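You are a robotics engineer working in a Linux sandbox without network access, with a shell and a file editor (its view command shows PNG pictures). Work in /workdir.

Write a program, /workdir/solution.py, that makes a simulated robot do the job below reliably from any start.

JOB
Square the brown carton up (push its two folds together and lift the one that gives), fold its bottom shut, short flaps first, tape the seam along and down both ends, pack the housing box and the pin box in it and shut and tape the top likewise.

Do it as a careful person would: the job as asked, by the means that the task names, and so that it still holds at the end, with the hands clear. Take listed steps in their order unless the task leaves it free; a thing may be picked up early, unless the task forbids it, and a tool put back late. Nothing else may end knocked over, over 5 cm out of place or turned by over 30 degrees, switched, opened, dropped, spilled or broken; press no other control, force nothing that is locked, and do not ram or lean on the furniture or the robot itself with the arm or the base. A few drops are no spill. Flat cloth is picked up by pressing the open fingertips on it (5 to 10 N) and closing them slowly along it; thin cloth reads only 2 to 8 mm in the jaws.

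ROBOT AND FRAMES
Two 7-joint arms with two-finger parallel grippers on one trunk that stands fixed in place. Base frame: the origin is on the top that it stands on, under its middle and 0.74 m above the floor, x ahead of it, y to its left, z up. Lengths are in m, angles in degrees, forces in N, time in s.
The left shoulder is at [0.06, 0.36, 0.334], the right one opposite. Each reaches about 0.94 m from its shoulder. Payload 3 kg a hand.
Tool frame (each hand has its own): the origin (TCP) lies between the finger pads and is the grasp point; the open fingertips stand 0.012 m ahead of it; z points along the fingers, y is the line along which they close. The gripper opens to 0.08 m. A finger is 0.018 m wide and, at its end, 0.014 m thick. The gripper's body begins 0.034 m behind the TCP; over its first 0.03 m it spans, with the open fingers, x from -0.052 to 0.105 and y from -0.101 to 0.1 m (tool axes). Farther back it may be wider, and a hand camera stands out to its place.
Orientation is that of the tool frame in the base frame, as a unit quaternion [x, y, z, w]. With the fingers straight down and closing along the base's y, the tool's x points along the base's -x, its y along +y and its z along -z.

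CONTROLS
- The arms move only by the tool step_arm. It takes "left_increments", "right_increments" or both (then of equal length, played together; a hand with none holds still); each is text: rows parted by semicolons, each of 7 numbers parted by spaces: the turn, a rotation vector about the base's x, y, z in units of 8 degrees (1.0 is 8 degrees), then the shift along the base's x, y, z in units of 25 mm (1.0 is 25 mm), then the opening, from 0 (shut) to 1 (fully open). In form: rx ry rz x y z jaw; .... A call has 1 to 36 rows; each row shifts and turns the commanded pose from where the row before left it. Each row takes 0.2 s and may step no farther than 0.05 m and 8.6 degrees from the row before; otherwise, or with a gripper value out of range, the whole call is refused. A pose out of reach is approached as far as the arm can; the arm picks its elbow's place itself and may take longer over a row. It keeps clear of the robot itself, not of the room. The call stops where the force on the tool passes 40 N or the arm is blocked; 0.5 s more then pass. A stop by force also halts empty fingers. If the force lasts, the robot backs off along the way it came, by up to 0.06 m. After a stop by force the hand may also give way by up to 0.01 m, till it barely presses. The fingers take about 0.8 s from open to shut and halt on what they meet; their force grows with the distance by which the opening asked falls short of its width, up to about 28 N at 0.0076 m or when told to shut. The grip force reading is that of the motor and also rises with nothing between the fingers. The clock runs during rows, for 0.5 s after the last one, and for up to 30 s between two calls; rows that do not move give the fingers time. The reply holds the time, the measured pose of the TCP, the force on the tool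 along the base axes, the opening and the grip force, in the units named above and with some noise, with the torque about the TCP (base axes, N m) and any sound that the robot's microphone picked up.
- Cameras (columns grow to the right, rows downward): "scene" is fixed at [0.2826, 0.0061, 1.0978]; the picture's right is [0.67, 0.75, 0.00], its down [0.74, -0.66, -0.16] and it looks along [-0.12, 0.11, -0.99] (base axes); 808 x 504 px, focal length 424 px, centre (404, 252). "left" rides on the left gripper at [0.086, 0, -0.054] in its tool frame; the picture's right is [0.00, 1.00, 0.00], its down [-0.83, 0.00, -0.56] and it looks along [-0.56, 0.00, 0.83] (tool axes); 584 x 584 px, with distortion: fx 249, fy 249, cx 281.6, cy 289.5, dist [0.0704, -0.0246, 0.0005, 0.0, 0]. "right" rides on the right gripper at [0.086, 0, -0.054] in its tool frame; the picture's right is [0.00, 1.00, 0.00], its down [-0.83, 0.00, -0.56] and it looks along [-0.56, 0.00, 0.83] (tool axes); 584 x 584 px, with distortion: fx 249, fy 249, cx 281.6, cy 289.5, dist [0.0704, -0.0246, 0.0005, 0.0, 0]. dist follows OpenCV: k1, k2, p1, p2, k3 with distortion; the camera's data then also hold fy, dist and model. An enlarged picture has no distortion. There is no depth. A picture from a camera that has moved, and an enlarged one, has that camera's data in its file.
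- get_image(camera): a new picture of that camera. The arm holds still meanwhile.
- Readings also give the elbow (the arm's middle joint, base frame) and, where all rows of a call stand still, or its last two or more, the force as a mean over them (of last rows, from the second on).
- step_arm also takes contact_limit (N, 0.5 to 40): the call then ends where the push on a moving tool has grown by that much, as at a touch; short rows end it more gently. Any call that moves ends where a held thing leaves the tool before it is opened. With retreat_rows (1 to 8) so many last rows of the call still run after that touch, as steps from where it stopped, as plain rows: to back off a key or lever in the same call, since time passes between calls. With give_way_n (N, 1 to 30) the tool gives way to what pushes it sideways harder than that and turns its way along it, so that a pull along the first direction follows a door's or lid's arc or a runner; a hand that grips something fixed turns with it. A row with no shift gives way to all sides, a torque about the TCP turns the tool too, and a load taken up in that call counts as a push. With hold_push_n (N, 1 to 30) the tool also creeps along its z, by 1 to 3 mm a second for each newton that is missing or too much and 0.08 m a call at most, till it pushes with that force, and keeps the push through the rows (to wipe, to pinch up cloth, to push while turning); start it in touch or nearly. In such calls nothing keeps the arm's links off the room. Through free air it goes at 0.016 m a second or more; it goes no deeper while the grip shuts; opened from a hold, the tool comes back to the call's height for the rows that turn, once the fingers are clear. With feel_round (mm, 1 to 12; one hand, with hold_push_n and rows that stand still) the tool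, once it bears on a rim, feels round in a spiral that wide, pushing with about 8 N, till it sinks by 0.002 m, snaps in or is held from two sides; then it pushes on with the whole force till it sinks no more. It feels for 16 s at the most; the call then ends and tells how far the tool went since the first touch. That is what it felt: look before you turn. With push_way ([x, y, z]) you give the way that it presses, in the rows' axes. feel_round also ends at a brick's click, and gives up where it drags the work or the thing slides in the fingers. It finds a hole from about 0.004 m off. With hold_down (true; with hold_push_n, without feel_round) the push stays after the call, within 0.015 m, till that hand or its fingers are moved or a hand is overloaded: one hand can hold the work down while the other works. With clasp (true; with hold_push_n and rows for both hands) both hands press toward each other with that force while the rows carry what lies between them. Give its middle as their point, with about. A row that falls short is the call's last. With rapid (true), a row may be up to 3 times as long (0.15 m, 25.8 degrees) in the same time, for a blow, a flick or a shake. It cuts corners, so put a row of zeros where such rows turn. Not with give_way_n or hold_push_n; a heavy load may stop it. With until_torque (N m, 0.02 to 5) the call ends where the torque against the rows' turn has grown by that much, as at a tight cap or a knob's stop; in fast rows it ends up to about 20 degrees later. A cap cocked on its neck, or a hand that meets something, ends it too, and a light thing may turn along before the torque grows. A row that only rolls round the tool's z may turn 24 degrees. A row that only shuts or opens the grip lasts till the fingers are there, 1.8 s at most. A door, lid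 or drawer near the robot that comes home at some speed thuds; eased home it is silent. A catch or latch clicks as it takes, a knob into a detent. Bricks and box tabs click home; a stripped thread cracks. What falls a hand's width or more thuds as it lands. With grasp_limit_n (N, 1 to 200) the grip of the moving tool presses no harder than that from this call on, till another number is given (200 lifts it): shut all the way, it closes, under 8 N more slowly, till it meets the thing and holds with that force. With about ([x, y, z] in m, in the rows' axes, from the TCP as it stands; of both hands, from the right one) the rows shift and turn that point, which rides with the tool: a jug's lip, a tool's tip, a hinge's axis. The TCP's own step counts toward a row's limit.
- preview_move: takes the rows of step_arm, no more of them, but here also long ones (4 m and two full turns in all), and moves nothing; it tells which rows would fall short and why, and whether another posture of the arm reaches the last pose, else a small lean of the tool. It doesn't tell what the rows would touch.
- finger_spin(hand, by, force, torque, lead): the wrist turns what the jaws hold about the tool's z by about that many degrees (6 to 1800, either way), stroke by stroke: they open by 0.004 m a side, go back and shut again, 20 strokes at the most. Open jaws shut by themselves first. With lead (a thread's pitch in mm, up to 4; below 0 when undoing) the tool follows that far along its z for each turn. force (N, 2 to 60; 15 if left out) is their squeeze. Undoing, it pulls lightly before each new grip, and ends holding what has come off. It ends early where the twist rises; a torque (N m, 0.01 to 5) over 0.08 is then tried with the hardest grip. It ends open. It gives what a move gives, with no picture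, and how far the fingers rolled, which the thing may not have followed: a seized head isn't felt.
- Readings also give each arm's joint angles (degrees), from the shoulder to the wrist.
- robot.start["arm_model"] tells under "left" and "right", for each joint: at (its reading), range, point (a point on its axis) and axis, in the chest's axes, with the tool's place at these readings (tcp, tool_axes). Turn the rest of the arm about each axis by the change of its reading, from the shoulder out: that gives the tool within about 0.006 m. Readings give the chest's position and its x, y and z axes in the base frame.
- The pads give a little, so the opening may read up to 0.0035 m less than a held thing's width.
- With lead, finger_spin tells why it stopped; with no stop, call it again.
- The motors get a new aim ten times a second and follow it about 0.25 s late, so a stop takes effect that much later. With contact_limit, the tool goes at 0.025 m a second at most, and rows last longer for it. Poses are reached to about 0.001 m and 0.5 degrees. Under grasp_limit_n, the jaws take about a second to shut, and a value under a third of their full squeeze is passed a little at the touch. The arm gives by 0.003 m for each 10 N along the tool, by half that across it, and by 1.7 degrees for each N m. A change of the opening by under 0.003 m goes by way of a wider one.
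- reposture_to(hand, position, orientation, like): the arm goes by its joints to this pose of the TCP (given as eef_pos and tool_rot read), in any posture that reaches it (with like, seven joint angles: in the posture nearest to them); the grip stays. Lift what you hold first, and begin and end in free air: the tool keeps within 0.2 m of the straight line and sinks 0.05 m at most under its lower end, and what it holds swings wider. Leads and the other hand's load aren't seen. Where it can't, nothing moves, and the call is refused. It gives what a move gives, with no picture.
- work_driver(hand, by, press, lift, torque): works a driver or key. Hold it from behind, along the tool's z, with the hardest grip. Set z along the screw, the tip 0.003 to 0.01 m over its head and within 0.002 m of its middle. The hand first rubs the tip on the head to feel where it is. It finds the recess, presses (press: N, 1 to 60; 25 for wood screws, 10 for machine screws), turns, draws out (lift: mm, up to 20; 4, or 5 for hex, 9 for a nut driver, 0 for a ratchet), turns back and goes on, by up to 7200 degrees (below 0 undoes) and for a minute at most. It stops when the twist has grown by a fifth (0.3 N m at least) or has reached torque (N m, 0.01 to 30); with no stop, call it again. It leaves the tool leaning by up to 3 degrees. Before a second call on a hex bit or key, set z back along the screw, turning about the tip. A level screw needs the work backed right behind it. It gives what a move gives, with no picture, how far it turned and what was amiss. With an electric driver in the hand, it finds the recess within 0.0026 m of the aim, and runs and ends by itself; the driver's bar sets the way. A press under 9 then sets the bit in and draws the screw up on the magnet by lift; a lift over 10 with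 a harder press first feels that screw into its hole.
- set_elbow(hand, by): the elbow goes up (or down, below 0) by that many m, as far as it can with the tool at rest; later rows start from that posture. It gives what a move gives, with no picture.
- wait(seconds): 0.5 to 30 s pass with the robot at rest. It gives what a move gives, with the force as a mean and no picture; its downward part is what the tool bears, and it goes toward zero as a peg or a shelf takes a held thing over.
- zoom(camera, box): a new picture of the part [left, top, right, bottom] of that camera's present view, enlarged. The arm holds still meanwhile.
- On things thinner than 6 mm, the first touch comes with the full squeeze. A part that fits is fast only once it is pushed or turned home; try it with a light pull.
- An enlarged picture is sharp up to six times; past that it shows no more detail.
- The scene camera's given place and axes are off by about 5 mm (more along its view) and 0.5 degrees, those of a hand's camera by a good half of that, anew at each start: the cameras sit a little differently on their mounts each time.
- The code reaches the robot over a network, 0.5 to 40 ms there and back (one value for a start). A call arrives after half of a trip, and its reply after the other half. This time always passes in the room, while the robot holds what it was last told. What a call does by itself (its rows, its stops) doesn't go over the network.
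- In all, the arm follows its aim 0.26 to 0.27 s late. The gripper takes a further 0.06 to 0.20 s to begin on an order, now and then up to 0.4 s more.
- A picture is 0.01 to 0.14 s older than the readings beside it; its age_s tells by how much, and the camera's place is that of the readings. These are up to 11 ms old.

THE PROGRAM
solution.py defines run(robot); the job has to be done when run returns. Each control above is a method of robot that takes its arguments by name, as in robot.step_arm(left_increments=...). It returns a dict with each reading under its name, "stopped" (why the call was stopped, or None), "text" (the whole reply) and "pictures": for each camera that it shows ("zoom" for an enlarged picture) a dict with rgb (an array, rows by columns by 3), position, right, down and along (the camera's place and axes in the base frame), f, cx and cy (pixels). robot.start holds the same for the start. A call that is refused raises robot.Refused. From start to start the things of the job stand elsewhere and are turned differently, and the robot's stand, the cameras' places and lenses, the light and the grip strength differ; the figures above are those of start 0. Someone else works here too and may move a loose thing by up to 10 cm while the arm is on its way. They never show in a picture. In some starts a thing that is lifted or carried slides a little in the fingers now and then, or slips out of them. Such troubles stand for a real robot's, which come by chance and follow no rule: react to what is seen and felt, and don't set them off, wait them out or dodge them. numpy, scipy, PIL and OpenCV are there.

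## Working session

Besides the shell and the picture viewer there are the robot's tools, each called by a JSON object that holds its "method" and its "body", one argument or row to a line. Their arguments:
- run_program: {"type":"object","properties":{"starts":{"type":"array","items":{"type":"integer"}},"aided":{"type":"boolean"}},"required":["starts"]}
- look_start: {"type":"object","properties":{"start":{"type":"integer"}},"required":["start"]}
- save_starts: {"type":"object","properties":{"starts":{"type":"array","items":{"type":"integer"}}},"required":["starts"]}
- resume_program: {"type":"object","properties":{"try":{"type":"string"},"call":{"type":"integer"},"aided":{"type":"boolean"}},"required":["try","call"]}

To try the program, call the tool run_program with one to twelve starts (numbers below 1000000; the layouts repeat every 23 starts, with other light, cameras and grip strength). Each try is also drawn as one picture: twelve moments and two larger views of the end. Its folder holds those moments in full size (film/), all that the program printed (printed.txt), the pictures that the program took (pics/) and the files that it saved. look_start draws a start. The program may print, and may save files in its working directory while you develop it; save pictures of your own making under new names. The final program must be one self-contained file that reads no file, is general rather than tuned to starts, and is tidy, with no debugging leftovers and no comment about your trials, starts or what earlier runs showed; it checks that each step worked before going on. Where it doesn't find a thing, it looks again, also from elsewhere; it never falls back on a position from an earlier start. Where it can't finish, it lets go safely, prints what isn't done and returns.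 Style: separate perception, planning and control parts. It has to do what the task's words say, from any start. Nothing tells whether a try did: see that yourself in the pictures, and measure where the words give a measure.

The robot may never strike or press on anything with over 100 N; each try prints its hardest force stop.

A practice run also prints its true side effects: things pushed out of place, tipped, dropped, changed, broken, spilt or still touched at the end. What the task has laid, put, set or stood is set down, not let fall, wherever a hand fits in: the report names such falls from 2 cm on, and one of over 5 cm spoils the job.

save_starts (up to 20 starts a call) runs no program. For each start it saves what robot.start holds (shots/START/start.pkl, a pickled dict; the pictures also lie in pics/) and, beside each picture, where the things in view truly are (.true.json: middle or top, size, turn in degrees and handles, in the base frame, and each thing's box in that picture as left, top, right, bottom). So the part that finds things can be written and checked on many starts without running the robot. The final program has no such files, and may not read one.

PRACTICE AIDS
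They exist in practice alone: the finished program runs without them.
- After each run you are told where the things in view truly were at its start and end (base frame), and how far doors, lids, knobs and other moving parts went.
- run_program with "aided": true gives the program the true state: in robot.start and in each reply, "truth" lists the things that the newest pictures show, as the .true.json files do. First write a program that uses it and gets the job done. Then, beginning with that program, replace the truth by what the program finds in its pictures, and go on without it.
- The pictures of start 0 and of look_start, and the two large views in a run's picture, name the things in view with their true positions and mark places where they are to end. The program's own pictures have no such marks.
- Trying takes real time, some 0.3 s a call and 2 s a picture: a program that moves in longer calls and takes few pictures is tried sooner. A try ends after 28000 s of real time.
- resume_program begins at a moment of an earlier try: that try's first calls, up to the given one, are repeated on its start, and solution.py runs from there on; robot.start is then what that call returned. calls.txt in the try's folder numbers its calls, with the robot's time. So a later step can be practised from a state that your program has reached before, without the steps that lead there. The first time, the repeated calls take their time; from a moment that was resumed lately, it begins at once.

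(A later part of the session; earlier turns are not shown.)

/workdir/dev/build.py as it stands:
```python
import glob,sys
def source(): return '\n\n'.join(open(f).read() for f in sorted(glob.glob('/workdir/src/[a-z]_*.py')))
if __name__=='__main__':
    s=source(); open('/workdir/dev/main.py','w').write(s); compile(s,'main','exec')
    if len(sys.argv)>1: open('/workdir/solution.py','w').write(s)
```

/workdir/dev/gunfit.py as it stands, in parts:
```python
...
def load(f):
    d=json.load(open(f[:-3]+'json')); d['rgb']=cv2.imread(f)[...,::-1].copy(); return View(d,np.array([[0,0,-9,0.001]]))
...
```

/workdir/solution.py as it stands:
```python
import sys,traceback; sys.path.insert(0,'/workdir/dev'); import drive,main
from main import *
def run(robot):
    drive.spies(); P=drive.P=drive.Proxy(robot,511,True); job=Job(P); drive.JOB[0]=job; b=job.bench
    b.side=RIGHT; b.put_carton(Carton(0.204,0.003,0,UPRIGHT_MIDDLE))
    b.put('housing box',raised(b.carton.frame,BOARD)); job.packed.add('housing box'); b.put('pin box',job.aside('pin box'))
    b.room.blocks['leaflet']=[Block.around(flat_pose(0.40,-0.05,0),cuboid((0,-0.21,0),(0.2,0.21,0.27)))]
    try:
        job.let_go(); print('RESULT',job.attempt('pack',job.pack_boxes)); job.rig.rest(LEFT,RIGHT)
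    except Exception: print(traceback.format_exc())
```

```bash
cd /workdir && python3 dev/build.py x && cp solution.py dev/solution_ctx21.py && diff dev/solution_ctx20b.py solution.py; python3 -m pyflakes solution.py 2>/dev/null; grep -v "find_box\|\] r p\|\] l p" runs/120_start199/printed.txt | cut -c1-160 | head -20; for d in runs/117_* runs/118_* runs/119_*; do echo $d $(stat -c %y $d/solution.py | cut -c12-19) $(stat -c %y $d/pics/000_left.png | cut -c12-19) $(stat -c %y $d/film.png | cut -c12-19); done
```

```text
857a858
> FIRST_BIT = 0.05                         # a slide this long brings a box clear of a wall
893,896c894,904
< def slide_ways(frame, size, goal):
<     """Shut fingertips on a box slide it to a goal. The wrist leans forward, away from the post and the arms' feet."""
<     spots = [frame[:2, 3] + frame[:2, 0] * size[0] * part for part in (0, 0.3, -0.3)]
<     return [drag_way(press_pose(*spot, size[2], yaw, lean, turn(Z, toward) @ X), [pose(), pose(goal[:3, 3] - frame[:3, 3])])
---
> def slide_ways(frame, size, goal, cramped=False):
>     """Shut fingertips on a box slide it to a goal. The wrist leans forward, away from the post and the arms' feet.
> 
>     Where it is `cramped`, they may bear beside the box's middle, and take it only the first bit of the way.
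>     """
>     by = goal[:3, 3] - frame[:3, 3]
>     if cramped:
>         by *= FIRST_BIT / max(np.linalg.norm(by), FIRST_BIT)
>     spots = [carry_points(frame, size * (along, across, 0))[:2]
>              for along in (0, 0.3, -0.3) for across in ((0, 0.15, -0.15) if cramped else (0,))]
>     return [drag_way(press_pose(*spot, size[2], yaw, lean, turn(Z, toward) @ X), [pose(), pose(by)])
1594c1602
<                 self.slide_box(box, self.aside(box))
---
>                 self.slide_box(box, self.aside("housing box" if self.packed else box))      # that place is the roomier one
1601c1609
<             return slide_ways(frame, bench.sizes[name], place)
---
>             return slide_ways(frame, bench.sizes[name], place, cramped)
1605,1608c1613,1619
<         if best_score(self.room, arm, ways(bench.frames[name]), touch) > 0 and (way := bench.approach(arm, name, ways, touch)):
<             self.rig.set_jaws({arm: 0})
<             self.drag(arm, way)
<             bench.put(name, moved(bench.frames[name], way[-2][:3, 3] - way[1][:3, 3]))
---
>         for cramped in (False, True):
>             if best_score(self.room, arm, ways(bench.frames[name]), touch) > 0:
>                 if way := bench.approach(arm, name, ways, touch):
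>                     self.rig.set_jaws({arm: 0})
>                     self.drag(arm, way)
>                     bench.put(name, moved(bench.frames[name], way[-2][:3, 3] - way[1][:3, 3]))
>                 return
   [520|pic1] fit_carton [0.204, -0.003, 0.346, 2.212, 0.037, 1.24, 0.024, 0.415] a0.93 v1.00 | :[0.291, 0.003, 0.052],-90.0 fB:90 fT:-1 inside:[0.204, 0.003, 0
   [523] plan right 0.30 [36, 75, 76, 66, -71, 84, -80]
   [527] plan right NONE best -9.00
   [528] plan right 0.19 [21, 71, 74, 90, -55, 107, -164]
   [532] plan right 0.19 [22, 69, 72, 91, -53, 106, -165]
While trying to pack: an arm fell short of its aim.
   [547|pic4] fit_carton [0.204, -0.003, 0.322, 2.157, 0.15, 1.625, 0.102, 0.461] a0.92 v1.00 | :[0.291, 0.003, 0.052],-90.0 fB:90 fT:-1 inside:[0.204, 0.003, 0
   [550] plan right 0.39 [52, 37, 19, 98, 3, 80, -201]
   [558] plan right 0.38 [60, 26, 13, 108, -8, 47, -119]
   [560] plan right 0.34 [61, 26, 12, 108, -7, 47, -119]
   [573|pic8] fit_carton [0.204, -0.003, 0.365, 2.133, 0.103, 1.888, 0.165, 0.514] a0.91 v1.00 | :[0.291, 0.003, 0.053],-90.0 fB:90 fT:-1 inside:[0.204, 0.003, 
RESULT True
runs/117_start161 02:42:42 00:00:00
runs/118_start176 02:46:32 00:00:00 00:00:00
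runs/118_start177 02:46:32 00:00:00 00:00:00
runs/118_start178 02:47:02 00:00:00 00:00:00
runs/118_start179 02:46:44 00:00:00 00:00:00
runs/118_start180 02:46:59 00:00:00 00:00:00
runs/118_start181 02:46:47 00:00:00 00:00:00
runs/118_start182 02:46:33 00:00:00 00:00:00
runs/118_start183 02:46:33 00:00:00 00:00:00
runs/118_start184 02:46:46 00:00:00 00:00:00
runs/118_start185 02:47:02 00:00:00 00:00:00
runs/118_start186 02:46:46 00:00:00 00:00:00
runs/118_start187 02:47:00 00:00:00 00:00:00
runs/119_start188 03:33:09 00:00:00 00:00:00
runs/119_start189 03:33:12 00:00:00 00:00:00
runs/119_start190 03:33:16 00:00:00 00:00:00
runs/119_start191 03:33:43 00:00:00 00:00:00
runs/119_start192 03:33:39 00:00:00 00:00:00
runs/119_start193 03:33:17 00:00:00 00:00:00
runs/119_start194 03:34:04 00:00:00 00:00:00
runs/119_start195 03:33:40 00:00:00 00:00:00
runs/119_start196 03:33:42 00:00:00 00:00:00
runs/119_start197 03:34:05 00:00:00 00:00:00
runs/119_start198 03:34:09 00:00:00 00:00:00
runs/119_start199 03:34:03 00:00:00 00:00:00
stat: cannot statx 'runs/117_start161/pics/000_left.png': No such file or directory
```

View /workdir/runs/120_start199/film.png

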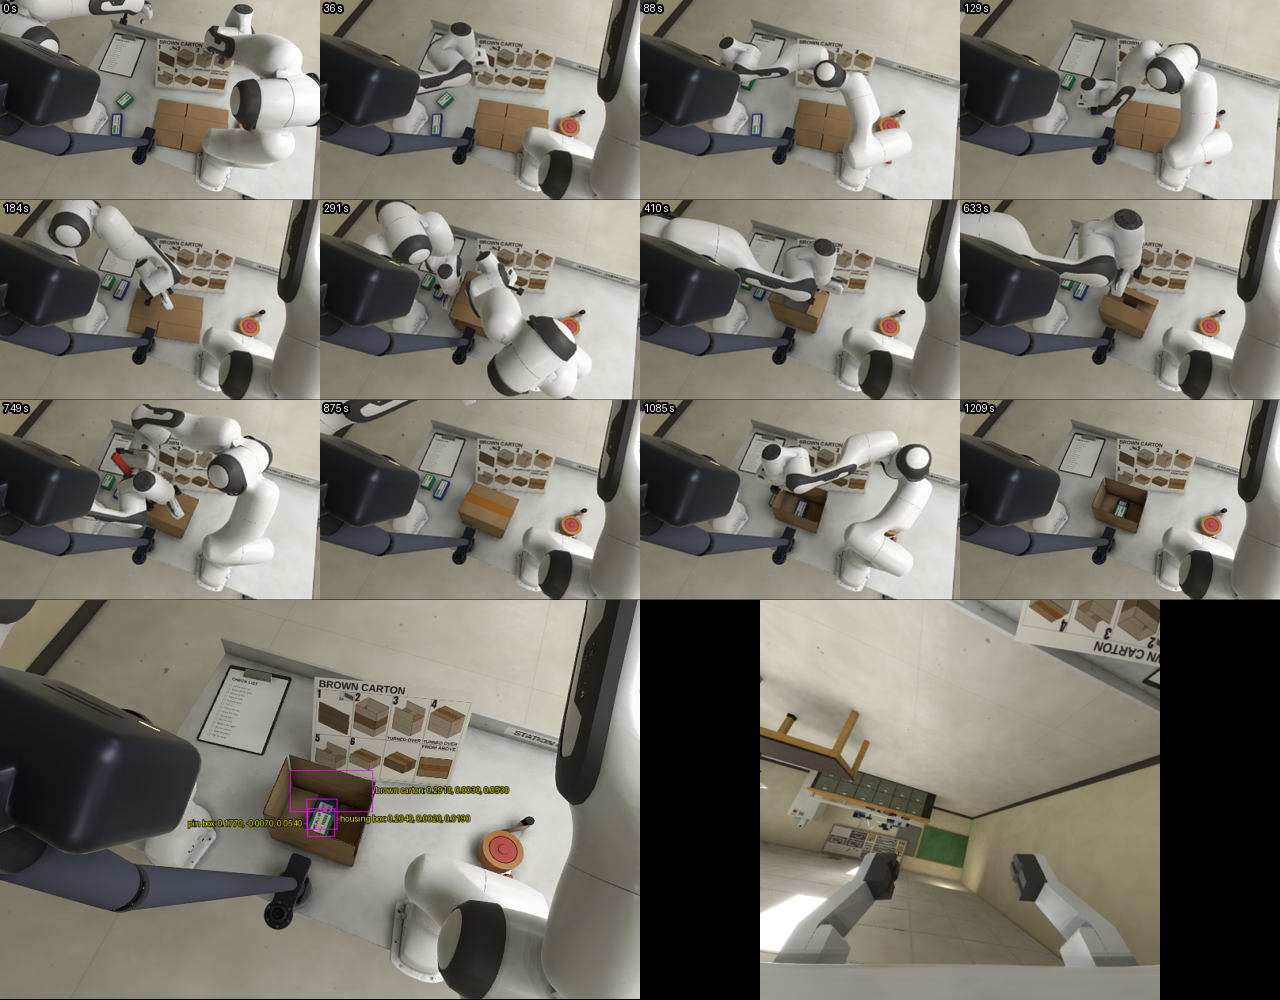

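{"method": "run_program", "body": {
  "starts": [200,201,202,203,204,205,206,207,208,209]
}}

```text
start 200: the program ran to its end; ended at 1627 s after 728 calls; force stops 0; side effects: none; picture: runs/121_start200/film.png
truly, at the start (base frame, m): housing box middle [0.182, -0.109, 0.015], turned 94.0 degrees; brown carton inside top [0.16, 0.165, 0.089], turned 90.0 degrees; pin box middle [0.071, -0.166, 0.02], turned 74.0 degrees; brown carton right bottom flap middle [0.205, 0.37, 0.005], turned to -0.0 degrees (shut 90.0, open 0.0); brown carton back bottom flap middle [0.209, 0.335, 0.012], turned to 0.0 degrees (shut 90.0, open 0.0)
truly, at the end (base frame, m): brown carton middle [0.104, 0.042, 0.052], turned 89.0 degrees
truly, parts that move: brown carton right bottom flap turns from 90 (shut) to 0 (open) degrees: -0 at the start, -0 to 166.1 on the way, 91.5 at the end; brown carton back bottom flap turns from 90 (shut) to 0 (open) degrees: 0 at the start, 0 to 90.4 on the way, 90 at the end; brown carton left bottom flap turns from 90 (shut) to 0 (open) degrees: 0 at the start, -0.6 to 166.1 on the way, 89.7 at the end; brown carton left wall turns from 90 (shut) to 0 (open) degrees: 2 at the start, 2 to 135 on the way, 87.8 at the end; brown carton front bottom flap turns from 90 (shut) to 0 (open) degrees: 0 at the start, -1.3 to 90.4 on the way, 90 at the end; brown carton left top flap turns from 90 (shut) to 0 (open) degrees: 0 at the start, -2.2 to 165.7 on the way, 95.8 at the end; brown carton front top flap turns from 90 (shut) to 0 (open) degrees: 0 at the start, -1.5 to 90.4 on the way, 90.4 at the end; brown carton back wall turns from 90 (shut) to 0 (open) degrees: 178 at the start, 45 to 178 on the way, 92.2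 at the end
The carton is packed and taped.

start 201: the program ran to its end; ended at 1666 s after 750 calls; force stops 0; side effects: none; picture: runs/121_start201/film.png
truly, at the start (base frame, m): housing box middle [0.164, -0.151, 0.015], turned 116.0 degrees; brown carton inside top [0.16, 0.115, 0.089], turned 90.0 degrees; pin box middle [0.038, -0.199, 0.02], turned 83.0 degrees; brown carton back bottom flap middle [0.209, 0.285, 0.012], turned to 0.0 degrees (shut 90.0, open 0.0)
truly, at the end (base frame, m): brown carton middle [0.105, 0.043, 0.052], turned 89.0 degrees
truly, parts that move: brown carton back bottom flap turns from 90 (shut) to 0 (open) degrees: 0 at the start, 0 to 90.4 on the way, 90 at the end; brown carton left bottom flap turns from 90 (shut) to 0 (open) degrees: 0 at the start, -0.2 to 165.1 on the way, 90.8 at the end; brown carton front bottom flap turns from 90 (shut) to 0 (open) degrees: 0 at the start, -1.5 to 90.4 on the way, 90 at the end; brown carton left wall turns from 90 (shut) to 0 (open) degrees: 2 at the start, 2 to 135 on the way, 87.8 at the end; brown carton left top flap turns from 90 (shut) to 0 (open) degrees: 0 at the start, -2.5 to 165.1 on the way, 95.2 at the end; brown carton front top flap turns from 90 (shut) to 0 (open) degrees: 0 at the start, -1.5 to 90.4 on the way, 90.4 at the end; brown carton back wall turns from 90 (shut) to 0 (open) degrees: 178 at the start, 45 to 178 on the way, 92.2 at the end; brown carton back top flap turns from 90 (shut) to 0 (open) degrees: 0 at the start, -1.5 to 90.4 on the way, 90 at the end
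While trying to fold the top's long flaps: a flap did not follow the fingertips.
The carton is packed and taped.

start 202: the program ran to its end; ended at 1637 s after 736 calls; force stops 0; side effects: none; picture: runs/121_start202/film.png
truly, at the start (base frame, m): housing box middle [0.21, -0.087, 0.015], turned -49.0 degrees; brown carton inside top [0.16, 0.115, 0.089], turned 90.0 degrees; pin box middle [0.085, -0.151, 0.02], turned -31.0 degrees
truly, at the end (base frame, m): brown carton middle [0.104, 0.041, 0.052], turned 89.0 degrees
truly, parts that move: brown carton left bottom flap turns from 90 (shut) to 0 (open) degrees: 0 at the start, 0 to 164.9 on the way, 91.1 at the end; brown carton front bottom flap turns from 90 (shut) to 0 (open) degrees: 0 at the start, -2.5 to 90.4 on the way, 90 at the end; brown carton left wall turns from 90 (shut) to 0 (open) degrees: 2 at the start, 2 to 135 on the way, 87.7 at the end; brown carton left top flap turns from 90 (shut) to 0 (open) degrees: 0 at the start, -1.5 to 164.4 on the way, 94.5 at the end; brown carton front top flap turns from 90 (shut) to 0 (open) degrees: 0 at the start, -0.5 to 90.4 on the way, 90.4 at the end; brown carton back bottom flap turns from 90 (shut) to 0 (open) degrees: 0 at the start, 0 to 90.4 on the way, 90 at the end; brown carton back wall turns from 90 (shut) to 0 (open) degrees: 178 at the start, 45 to 178 on the way, 92.3 at the end; brown carton back top flap turns from 90 (shut) to 0 (open) degrees: 0 at the start, -1.5 to 90.4 on the way, 90.1 at the end
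The carton is packed and taped.

start 203: the program ran to its end; ended at 1576 s after 716 calls; force stops 0; side effects: none; picture: runs/121_start203/film.png
truly, at the start (base frame, m): brown carton inside top [0.16, 0.165, 0.089], turned 90.0 degrees; brown carton left bottom flap middle [0.205, 0.13, 0.009], turned to 0.0 degrees (shut 90.0, open 0.0); brown carton front bottom flap middle [0.209, 0.165, 0.002], turned to 0.0 degrees (shut 90.0, open 0.0); brown carton back bottom flap middle [0.209, 0.335, 0.012], turned to 0.0 degrees (shut 90.0, open 0.0)
truly, at the end (base frame, m): brown carton middle [0.106, 0.044, 0.052], turned 89.0 degrees
truly, parts that move: brown carton left bottom flap turns from 90 (shut) to 0 (open) degrees: 0 at the start, 0 to 163.3 on the way, 89.7 at the end; brown carton front bottom flap turns from 90 (shut) to 0 (open) degrees: 0 at the start, -1.2 to 90.4 on the way, 90 at the end; brown carton back bottom flap turns from 90 (shut) to 0 (open) degrees: 0 at the start, -0.3 to 90.4 on the way, 90 at the end; brown carton left wall turns from 90 (shut) to 0 (open) degrees: 2 at the start, 2 to 135 on the way, 87.8 at the end; brown carton left top flap turns from 90 (shut) to 0 (open) degrees: 0 at the start, -0.5 to 165.5 on the way, 96.5 at the end; brown carton front top flap turns from 90 (shut) to 0 (open) degrees: 0 at the start, -0.7 to 90.4 on the way, 90.4 at the end; brown carton back wall turns from 90 (shut) to 0 (open) degrees: 178 at the start, 45 to 178 on the way, 92.2 at the end; brown carton back top flap turns from 90 (shut) to 0 (open) degrees: 0 at the start, -0.2 to 90.4 on the way, 90.1 at the end
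The carton is packed and taped.

start 204: the program ran to its end; ended at 2124 s after 976 calls; force stops 0; side effects: none; picture: runs/121_start204/film.png
truly, at the start (base frame, m): housing box middle [0.183, -0.152, 0.015], turned 82.0 degrees; brown carton inside top [0.16, 0.115, 0.089], turned 90.0 degrees; pin box middle [0.004, -0.157, 0.02], turned -166.0 degrees
truly, at the end (base frame, m): brown carton middle [0.113, 0.06, 0.052], turned 102.0 degrees
truly, parts that move: brown carton left bottom flap turns from 90 (shut) to 0 (open) degrees: 0 at the start, -0.2 to 164.6 on the way, 90.2 at the end; brown carton front bottom flap turns from 90 (shut) to 0 (open) degrees: 0 at the start, -2.3 to 90.4 on the way, 89.9 at the end; brown carton left wall turns from 90 (shut) to 0 (open) degrees: 2 at the start, 2 to 135 on the way, 87.8 at the end; brown carton left top flap turns from 90 (shut) to 0 (open) degrees: 0 at the start, -1.9 to 171.3 on the way, 94.5 at the end; brown carton front top flap turns from 90 (shut) to 0 (open) degrees: 0 at the start, -0.5 to 90.4 on the way, 90.3 at the end; brown carton back top flap turns from 90 (shut) to 0 (open) degrees: 0 at the start, -0.5 to 90.4 on the way, 89.7 at the end; brown carton back wall turns from 90 (shut) to 0 (open) degrees: 178 at the start, 45 to 178 on the way, 92.2 at the end; brown carton back bottom flap turns from 90 (shut) to 0 (open) degrees: 0 at the start, -0.1 to 90.4 on the way, 89.9 at the end
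While trying to tape the top: the tape does not lie along the seam and down both ends.
The carton is packed and taped.

start 205: the program ran to its end; ended at 1705 s after 782 calls; force stops 0; side effects: none; picture: runs/121_start205/film.png
truly, at the start (base frame, m): housing box middle [0.12, 0.14, 0.015], turned 3.0 degrees; brown carton inside top [0.09, -0.165, 0.089], turned -90.0 degrees; pin box middle [0.253, 0.108, 0.02], turned 59.0 degrees; leaflet middle [0.529, -0.25, 0.133], turned -90.0 degrees; brown carton back top flap middle [0.229, -0.335, 0.012], turned to 0.0 degrees (shut 90.0, open 0.0); red tape gun middle [0.164, -0.586, 0.029], turned 10.0 degrees; brown carton back wall middle [0.135, -0.335, 0.012], turned to 178.0 degrees (shut 90.0, open 0.0); clipboard middle [0.5, 0.28, 0.009], turned -84.0 degrees; brown carton front top flap middle [0.229, -0.165, 0.002], turned to 0.0 degrees (shut 90.0, open 0.0); brown carton back bottom flap middle [0.041, -0.335, 0.012], turned to 0.0 degrees (shut 90.0, open 0.0); brown carton left top flap middle [0.225, -0.13, 0.009], turned to 0.0 degrees (shut 90.0, open 0.0)
truly, at the end (base frame, m): brown carton middle [0.271, -0.024, 0.052], turned -94.0 degrees
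truly, parts that move: brown carton back top flap turns from 90 (shut) to 0 (open) degrees: 0 at the start, -2 to 90.4 on the way, 90.4 at the end; brown carton back wall turns from 90 (shut) to 0 (open) degrees: 178 at the start, 45 to 178 on the way, 91.9 at the end; brown carton front top flap turns from 90 (shut) to 0 (open) degrees: 0 at the start, -1.2 to 90.4 on the way, 90.4 at the end; brown carton back bottom flap turns from 90 (shut) to 0 (open) degrees: 0 at the start, -0.4 to 90.4 on the way, 90 at the end; brown carton left top flap turns from 90 (shut) to 0 (open) degrees: 0 at the start, -1.5 to 165.1 on the way, 95.6 at the end; brown carton left wall turns from 90 (shut) to 0 (open) degrees: 2 at the start, 2 to 135 on the way, 88.1 at the end; brown carton left bottom flap turns from 90 (shut) to 0 (open) degrees: 0 at the start, 0 to 165.2 on the way, 89.7 at the end; brown carton front bottom flap turns from 90 (shut) to 0 (open) degrees: 0 at the start, -0.5 to 90.4 on the way, 90 at the end
While trying to tape the top: a thing slipped out of the fingers.
The carton is packed and taped.

start 206: the program ran to its end; ended at 1650 s after 757 calls; force stops 0; side effects: none; picture: runs/121_start206/film.png
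truly, at the start (base frame, m): housing box middle [0.204, -0.112, 0.015], turned 144.0 degrees; brown carton inside top [0.16, 0.115, 0.089], turned 90.0 degrees; pin box middle [0.017, -0.173, 0.02], turned 66.0 degrees; brown carton back bottom flap middle [0.209, 0.285, 0.012], turned to 0.0 degrees (shut 90.0, open 0.0); brown carton front bottom flap middle [0.209, 0.115, 0.002], turned to 0.0 degrees (shut 90.0, open 0.0); brown carton left bottom flap middle [0.205, 0.08, 0.009], turned to 0.0 degrees (shut 90.0, open 0.0)
truly, at the end (base frame, m): brown carton middle [0.104, 0.045, 0.052], turned 89.0 degrees
truly, parts that move: brown carton back bottom flap turns from 90 (shut) to 0 (open) degrees: 0 at the start, 0 to 90.4 on the way, 90 at the end; brown carton front bottom flap turns from 90 (shut) to 0 (open) degrees: 0 at the start, -1.8 to 90.4 on the way, 90 at the end; brown carton left bottom flap turns from 90 (shut) to 0 (open) degrees: 0 at the start, 0 to 169.4 on the way, 91.2 at the end; brown carton left wall turns from 90 (shut) to 0 (open) degrees: 2 at the start, 2 to 135 on the way, 87.8 at the end; brown carton left top flap turns from 90 (shut) to 0 (open) degrees: 0 at the start, -0.5 to 166 on the way, 95.8 at the end; brown carton front top flap turns from 90 (shut) to 0 (open) degrees: 0 at the start, 0 to 90.4 on the way, 90.4 at the end; brown carton back wall turns from 90 (shut) to 0 (open) degrees: 178 at the start, 45 to 178 on the way, 92.2 at the end; brown carton back top flap turns from 90 (shut) to 0 (open) degrees: 0 at the start, -1.5 to 90.4 on the way, 90.2 at the end
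The carton is packed and taped.

start 207: the program ran to its end; ended at 1674 s after 780 calls; force stops 1, the hardest at 40 N; side effects: none; picture: runs/121_start207/film.png
truly, at the start (base frame, m): housing box middle [0.196, -0.172, 0.015], turned -57.0 degrees; brown carton inside top [0.16, 0.165, 0.089], turned 90.0 degrees; pin box middle [0.043, -0.122, 0.02], turned -80.0 degrees; brown carton back bottom flap middle [0.209, 0.335, 0.012], turned to 0.0 degrees (shut 90.0, open 0.0)
truly, at the end (base frame, m): brown carton middle [0.178, 0.037, 0.052], turned 127.0 degrees
truly, parts that move: brown carton back bottom flap turns from 90 (shut) to 0 (open) degrees: 0 at the start, -1.5 to 90.4 on the way, 90 at the end; brown carton left bottom flap turns from 90 (shut) to 0 (open) degrees: 0 at the start, -0.1 to 163.5 on the way, 89.9 at the end; brown carton left wall turns from 90 (shut) to 0 (open) degrees: 2 at the start, 2 to 135 on the way, 87.7 at the end; brown carton front bottom flap turns from 90 (shut) to 0 (open) degrees: 0 at the start, -0.6 to 90.4 on the way, 90 at the end; brown carton left top flap turns from 90 (shut) to 0 (open) degrees: 0 at the start, 0 to 163.6 on the way, 94.3 at the end; brown carton front top flap turns from 90 (shut) to 0 (open) degrees: 0 at the start, -0.1 to 90.4 on the way, 90.4 at the end; brown carton back wall turns from 90 (shut) to 0 (open) degrees: 178 at the start, 45 to 178 on the way, 92.3 at the end; brown carton back top flap turns from 90 (shut) to 0 (open) degrees: 0 at the start, -2.4 to 90.4 on the way, 89.9 at the end
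While trying to tape the top: stopped (left hand): the force on the tool passed its limit at 40 N (the readings are from after the stop); the commanded pose is now the measured one.
The carton is packed and taped.

start 208: the program ran to its end; ended at 1619 s after 735 calls; force stops 0; side effects: none; picture: runs/121_start208/film.png
truly, at the start (base frame, m): housing box middle [0.193, -0.101, 0.015], turned 100.0 degrees; brown carton inside top [0.16, 0.115, 0.089], turned 90.0 degrees; pin box middle [0.004, -0.161, 0.02], turned -43.0 degrees; brown carton back bottom flap middle [0.209, 0.285, 0.012], turned to 0.0 degrees (shut 90.0, open 0.0)
truly, at the end (base frame, m): brown carton middle [0.104, 0.045, 0.052], turned 89.0 degrees
truly, parts that move: brown carton back bottom flap turns from 90 (shut) to 0 (open) degrees: 0 at the start, -1.5 to 90.4 on the way, 90 at the end; brown carton left bottom flap turns from 90 (shut) to 0 (open) degrees: 0 at the start, -0.7 to 165.8 on the way, 91.5 at the end; brown carton front bottom flap turns from 90 (shut) to 0 (open) degrees: 0 at the start, -0.4 to 90.4 on the way, 90 at the end; brown carton left wall turns from 90 (shut) to 0 (open) degrees: 2 at the start, 2 to 135 on the way, 87.9 at the end; brown carton left top flap turns from 90 (shut) to 0 (open) degrees: 0 at the start, -1.9 to 163.9 on the way, 95.1 at the end; brown carton front top flap turns from 90 (shut) to 0 (open) degrees: 0 at the start, -1.8 to 90.4 on the way, 90.4 at the end; brown carton back wall turns from 90 (shut) to 0 (open) degrees: 178 at the start, 45 to 178 on the way, 92.1 at the end; brown carton back top flap turns from 90 (shut) to 0 (open) degrees: 0 at the start, -1 to 90.4 on the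 way, 90 at the end
The carton is packed and taped.

start 209: the program ran to its end; ended at 1686 s after 770 calls; force stops 1, the hardest at 40 N; side effects: none; picture: runs/121_start209/film.png
truly, at the start (base frame, m): housing box middle [0.092, 0.176, 0.015], turned 35.0 degrees; brown carton inside top [0.09, -0.165, 0.089], turned -90.0 degrees; pin box middle [0.215, 0.147, 0.02], turned -77.0 degrees; leaflet middle [0.529, -0.25, 0.133], turned -90.0 degrees; brown carton back top flap middle [0.229, -0.335, 0.012], turned to 0.0 degrees (shut 90.0, open 0.0); red tape gun middle [0.164, -0.586, 0.029], turned 10.0 degrees; brown carton back wall middle [0.135, -0.335, 0.012], turned to 178.0 degrees (shut 90.0, open 0.0); clipboard middle [0.5, 0.28, 0.009], turned -84.0 degrees; brown carton front top flap middle [0.229, -0.165, 0.002], turned to 0.0 degrees (shut 90.0, open 0.0)
truly, at the end (base frame, m): brown carton middle [0.27, -0.023, 0.052], turned -93.0 degrees
truly, parts that move: brown carton back top flap turns from 90 (shut) to 0 (open) degrees: 0 at the start, -0.6 to 90.4 on the way, 90.4 at the end; brown carton back wall turns from 90 (shut) to 0 (open) degrees: 178 at the start, 45 to 178 on the way, 92 at the end; brown carton front top flap turns from 90 (shut) to 0 (open) degrees: 0 at the start, -0.9 to 90.4 on the way, 90.4 at the end; brown carton left top flap turns from 90 (shut) to 0 (open) degrees: 0 at the start, 0 to 164.3 on the way, 94.9 at the end; brown carton left wall turns from 90 (shut) to 0 (open) degrees: 2 at the start, 2 to 135 on the way, 88 at the end; brown carton left bottom flap turns from 90 (shut) to 0 (open) degrees: 0 at the start, 0 to 165.3 on the way, 91 at the end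; brown carton front bottom flap turns from 90 (shut) to 0 (open) degrees: 0 at the start, -1 to 90.4 on the way, 90 at the end; brown carton back bottom flap turns from 90 (shut) to 0 (open) degrees: 0 at the start, 0 to 90.4 on the way, 90 at the end
While trying to fold the top's long flaps: a flap did not follow the fingertips.
While trying to fold the top's long flaps: stopped in row 7 (left hand): the force on the tool passed its limit at 40 N (the readings are from after the stop); the commanded pose is now the measured one.
The carton is packed and taped.
```

```bash
cd /workdir && sed -i 's/0.15<abs(J\[k\]\[.position.\]\[1\])<0.32/0.12<abs(J[k]["position"][1])<0.36/' dev/ends.py && (timeout 100 python3 dev/ends.py 121 & timeout 100 python3 dev/packed.py 121; wait); cmp solution.py dev/solution_ctx21.py && echo same
```

```text
same
```

View /workdir/view/a.png

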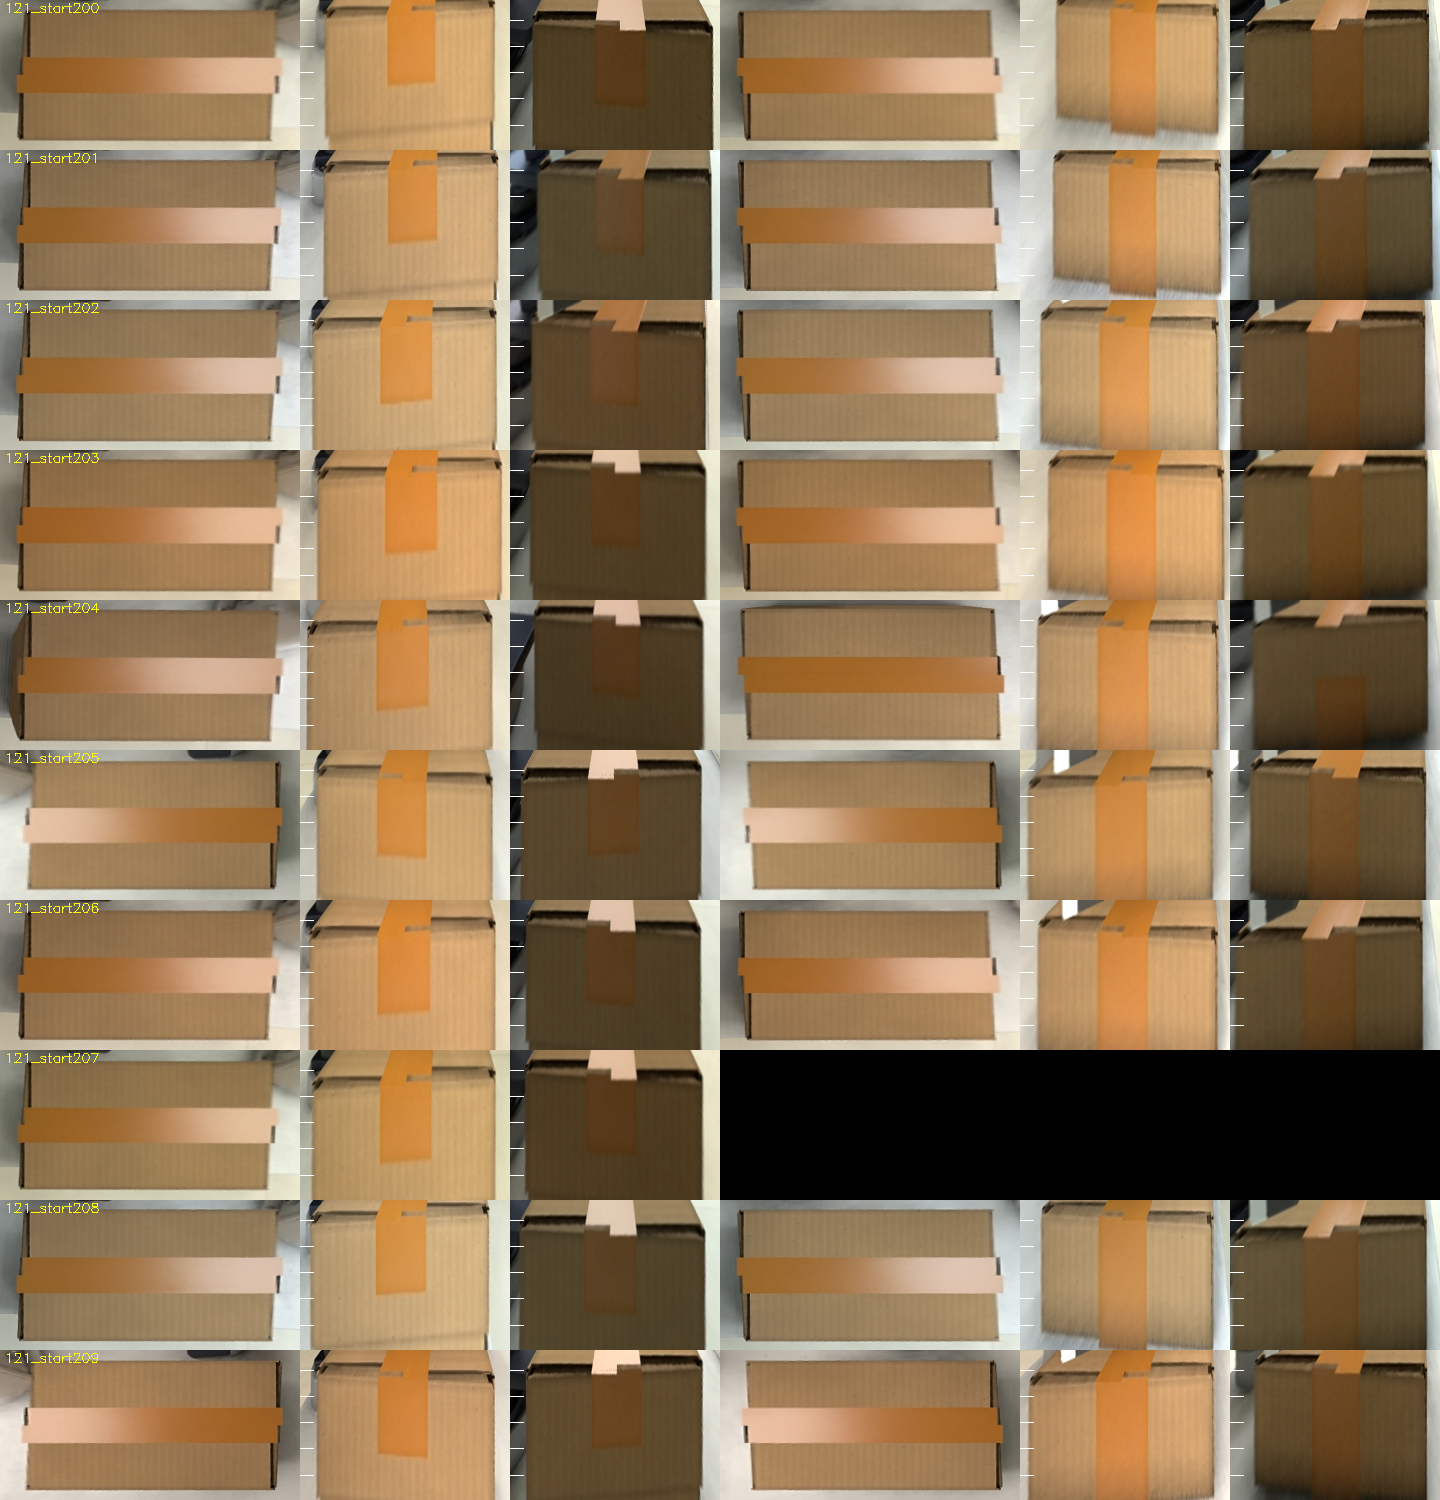

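View /workdir/view/b.png

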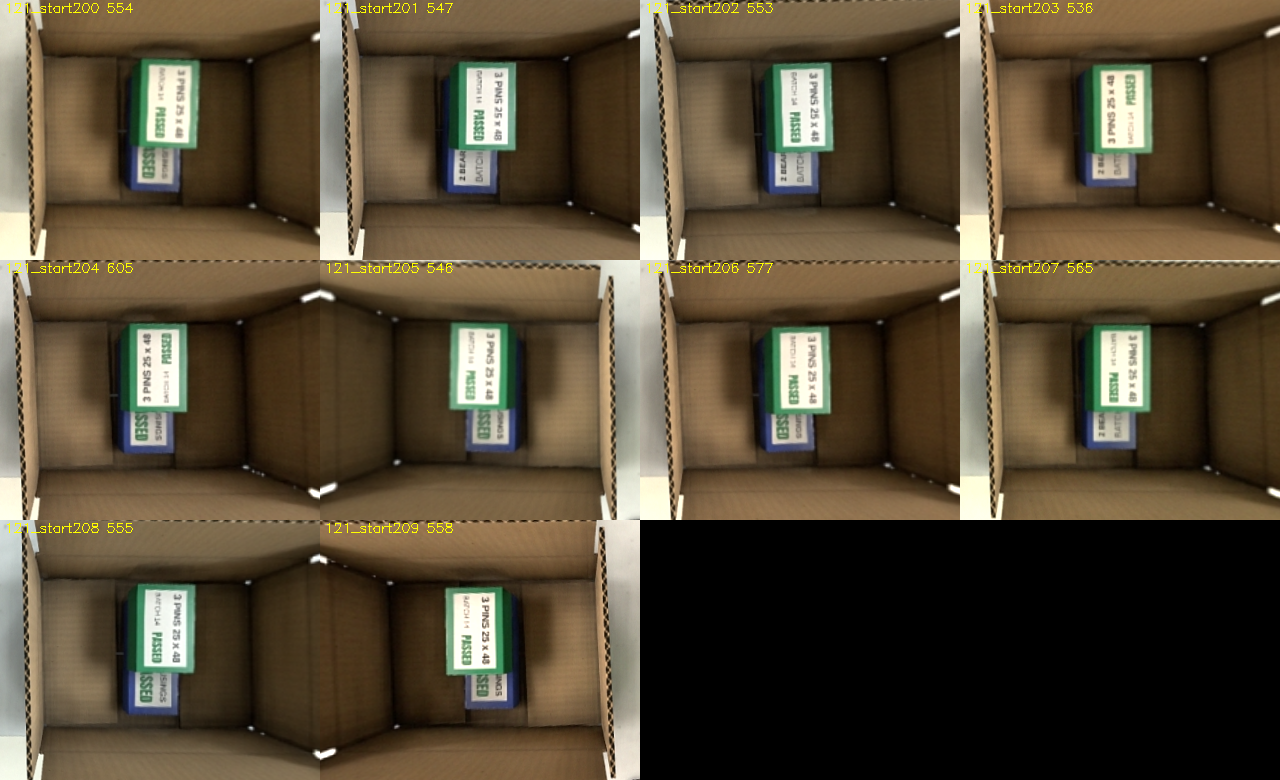

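View /workdir/runs/121_start207/film.png

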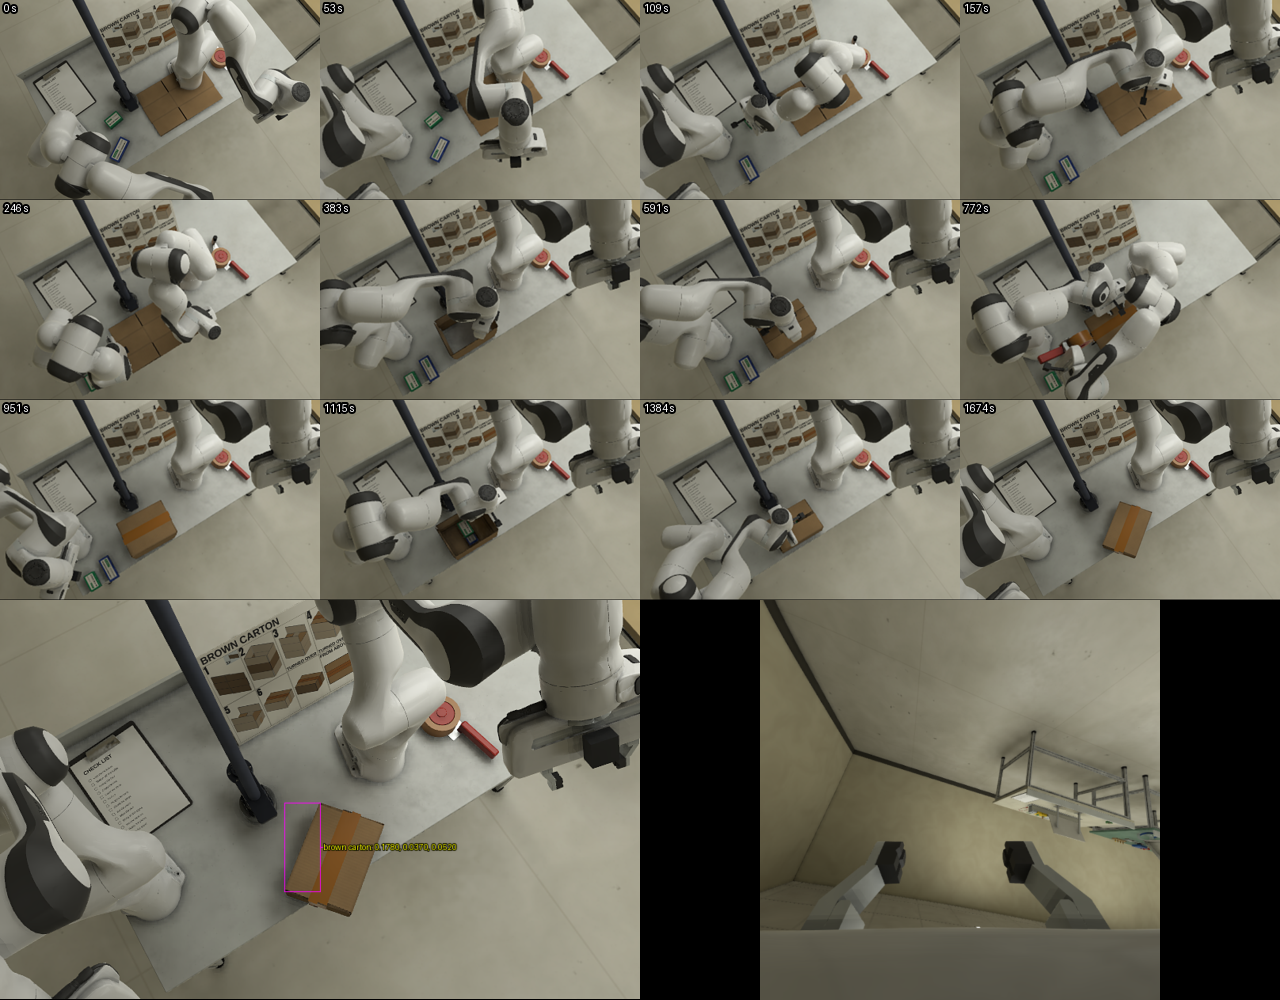

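View /workdir/runs/121_start204/film.png

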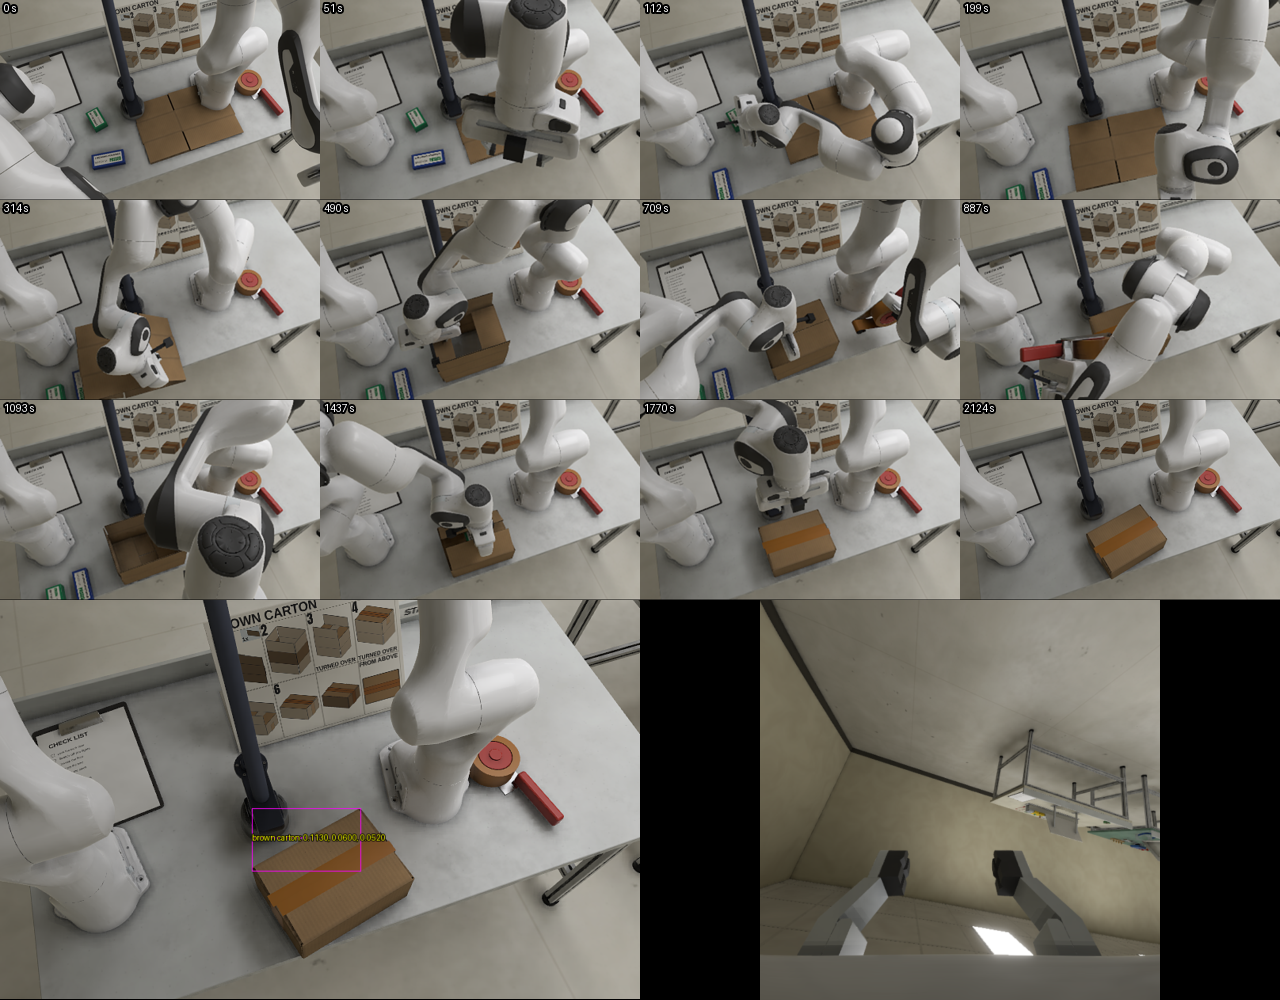

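```bash
cd /workdir && python3 - <<'E'
import glob,os,json,numpy as np,cv2
from PIL import Image
rows=[]
for s in (204,207):
    fs=sorted(glob.glob(f'/workdir/runs/121_start{s}/pics/*.png'),key=lambda f:int(os.path.basename(f).split('_')[0]))
    for f in fs[-12:]:
        p=json.load(open(f[:-3]+'json')); print(s,os.path.basename(f),np.round(p['position'],3),np.round(p['along'],2))
    ims=[]
    for f in fs[-3:]:
        im=np.array(Image.open(f).convert('RGB')).astype(float); im=np.ascontiguousarray((255*(im/255)**0.7).astype(np.uint8))
        cv2.putText(im,f'{s} '+os.path.basename(f),(4,16),0,0.6,(255,255,0),1); ims.append(im)
    rows.append(np.hstack(ims))
Image.fromarray(np.vstack(rows)).save('/workdir/view/a1.png')
E
grep -n -i "stop\|force" runs/121_start207/calls.txt | tail -5
```

```text
204 864_right.png [ 0.192 -0.066  0.414] [ 0.    0.56 -0.83]
204 868_right.png [0.27  0.27  0.241] [-0.24 -0.51 -0.83]
204 875_left.png [ 0.267 -0.184  0.24 ] [-0.23  0.51 -0.83]
204 885_right.png [0.086 0.043 0.414] [ 0.56 -0.   -0.83]
204 888_right.png [0.086 0.043 0.414] [ 0.56 -0.   -0.83]
204 893_right.png [0.27  0.271 0.242] [-0.24 -0.51 -0.83]
204 900_left.png [ 0.268 -0.183  0.24 ] [-0.24  0.51 -0.83]
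204 914_right.png [ 0.19  -0.056  0.414] [ 0.    0.56 -0.83]
204 935_left.png [0.113 0.644 0.413] [ 0.   -0.56 -0.83]
204 1028_right.png [ 0.191 -0.062  0.413] [ 0.    0.56 -0.83]
204 1034_right.png [0.187 0.319 0.242] [ 0.12 -0.55 -0.83]
204 1042_left.png [ 0.32  -0.125  0.241] [-0.34  0.45 -0.83]
207 626_right.png [0.098 0.004 0.414] [ 0.56  0.   -0.83]
207 641_right.png [ 0.309 -0.001  0.414] [-0.56  0.   -0.83]
207 655_right.png [ 0.102 -0.001  0.414] [ 0.56  0.   -0.83]
207 658_right.png [0.098 0.    0.414] [ 0.56  0.   -0.83]
207 671_right.png [ 0.19  -0.056  0.413] [-0.    0.56 -0.83]
207 681_right.png [ 0.19  -0.057  0.414] [-0.    0.57 -0.82]
207 691_right.png [ 0.19  -0.056  0.414] [ 0.    0.57 -0.82]
207 712_left.png [0.04  0.662 0.414] [ 0.4  -0.39 -0.83]
207 822_right.png [0.085 0.042 0.413] [ 0.57 -0.   -0.82]
207 825_right.png [0.14  0.091 0.414] [ 0.56 -0.   -0.83]
207 834_right.png [0.176 0.318 0.244] [ 0.12 -0.55 -0.83]
207 841_left.png [ 0.444 -0.045  0.241] [-0.49  0.27 -0.83]
```

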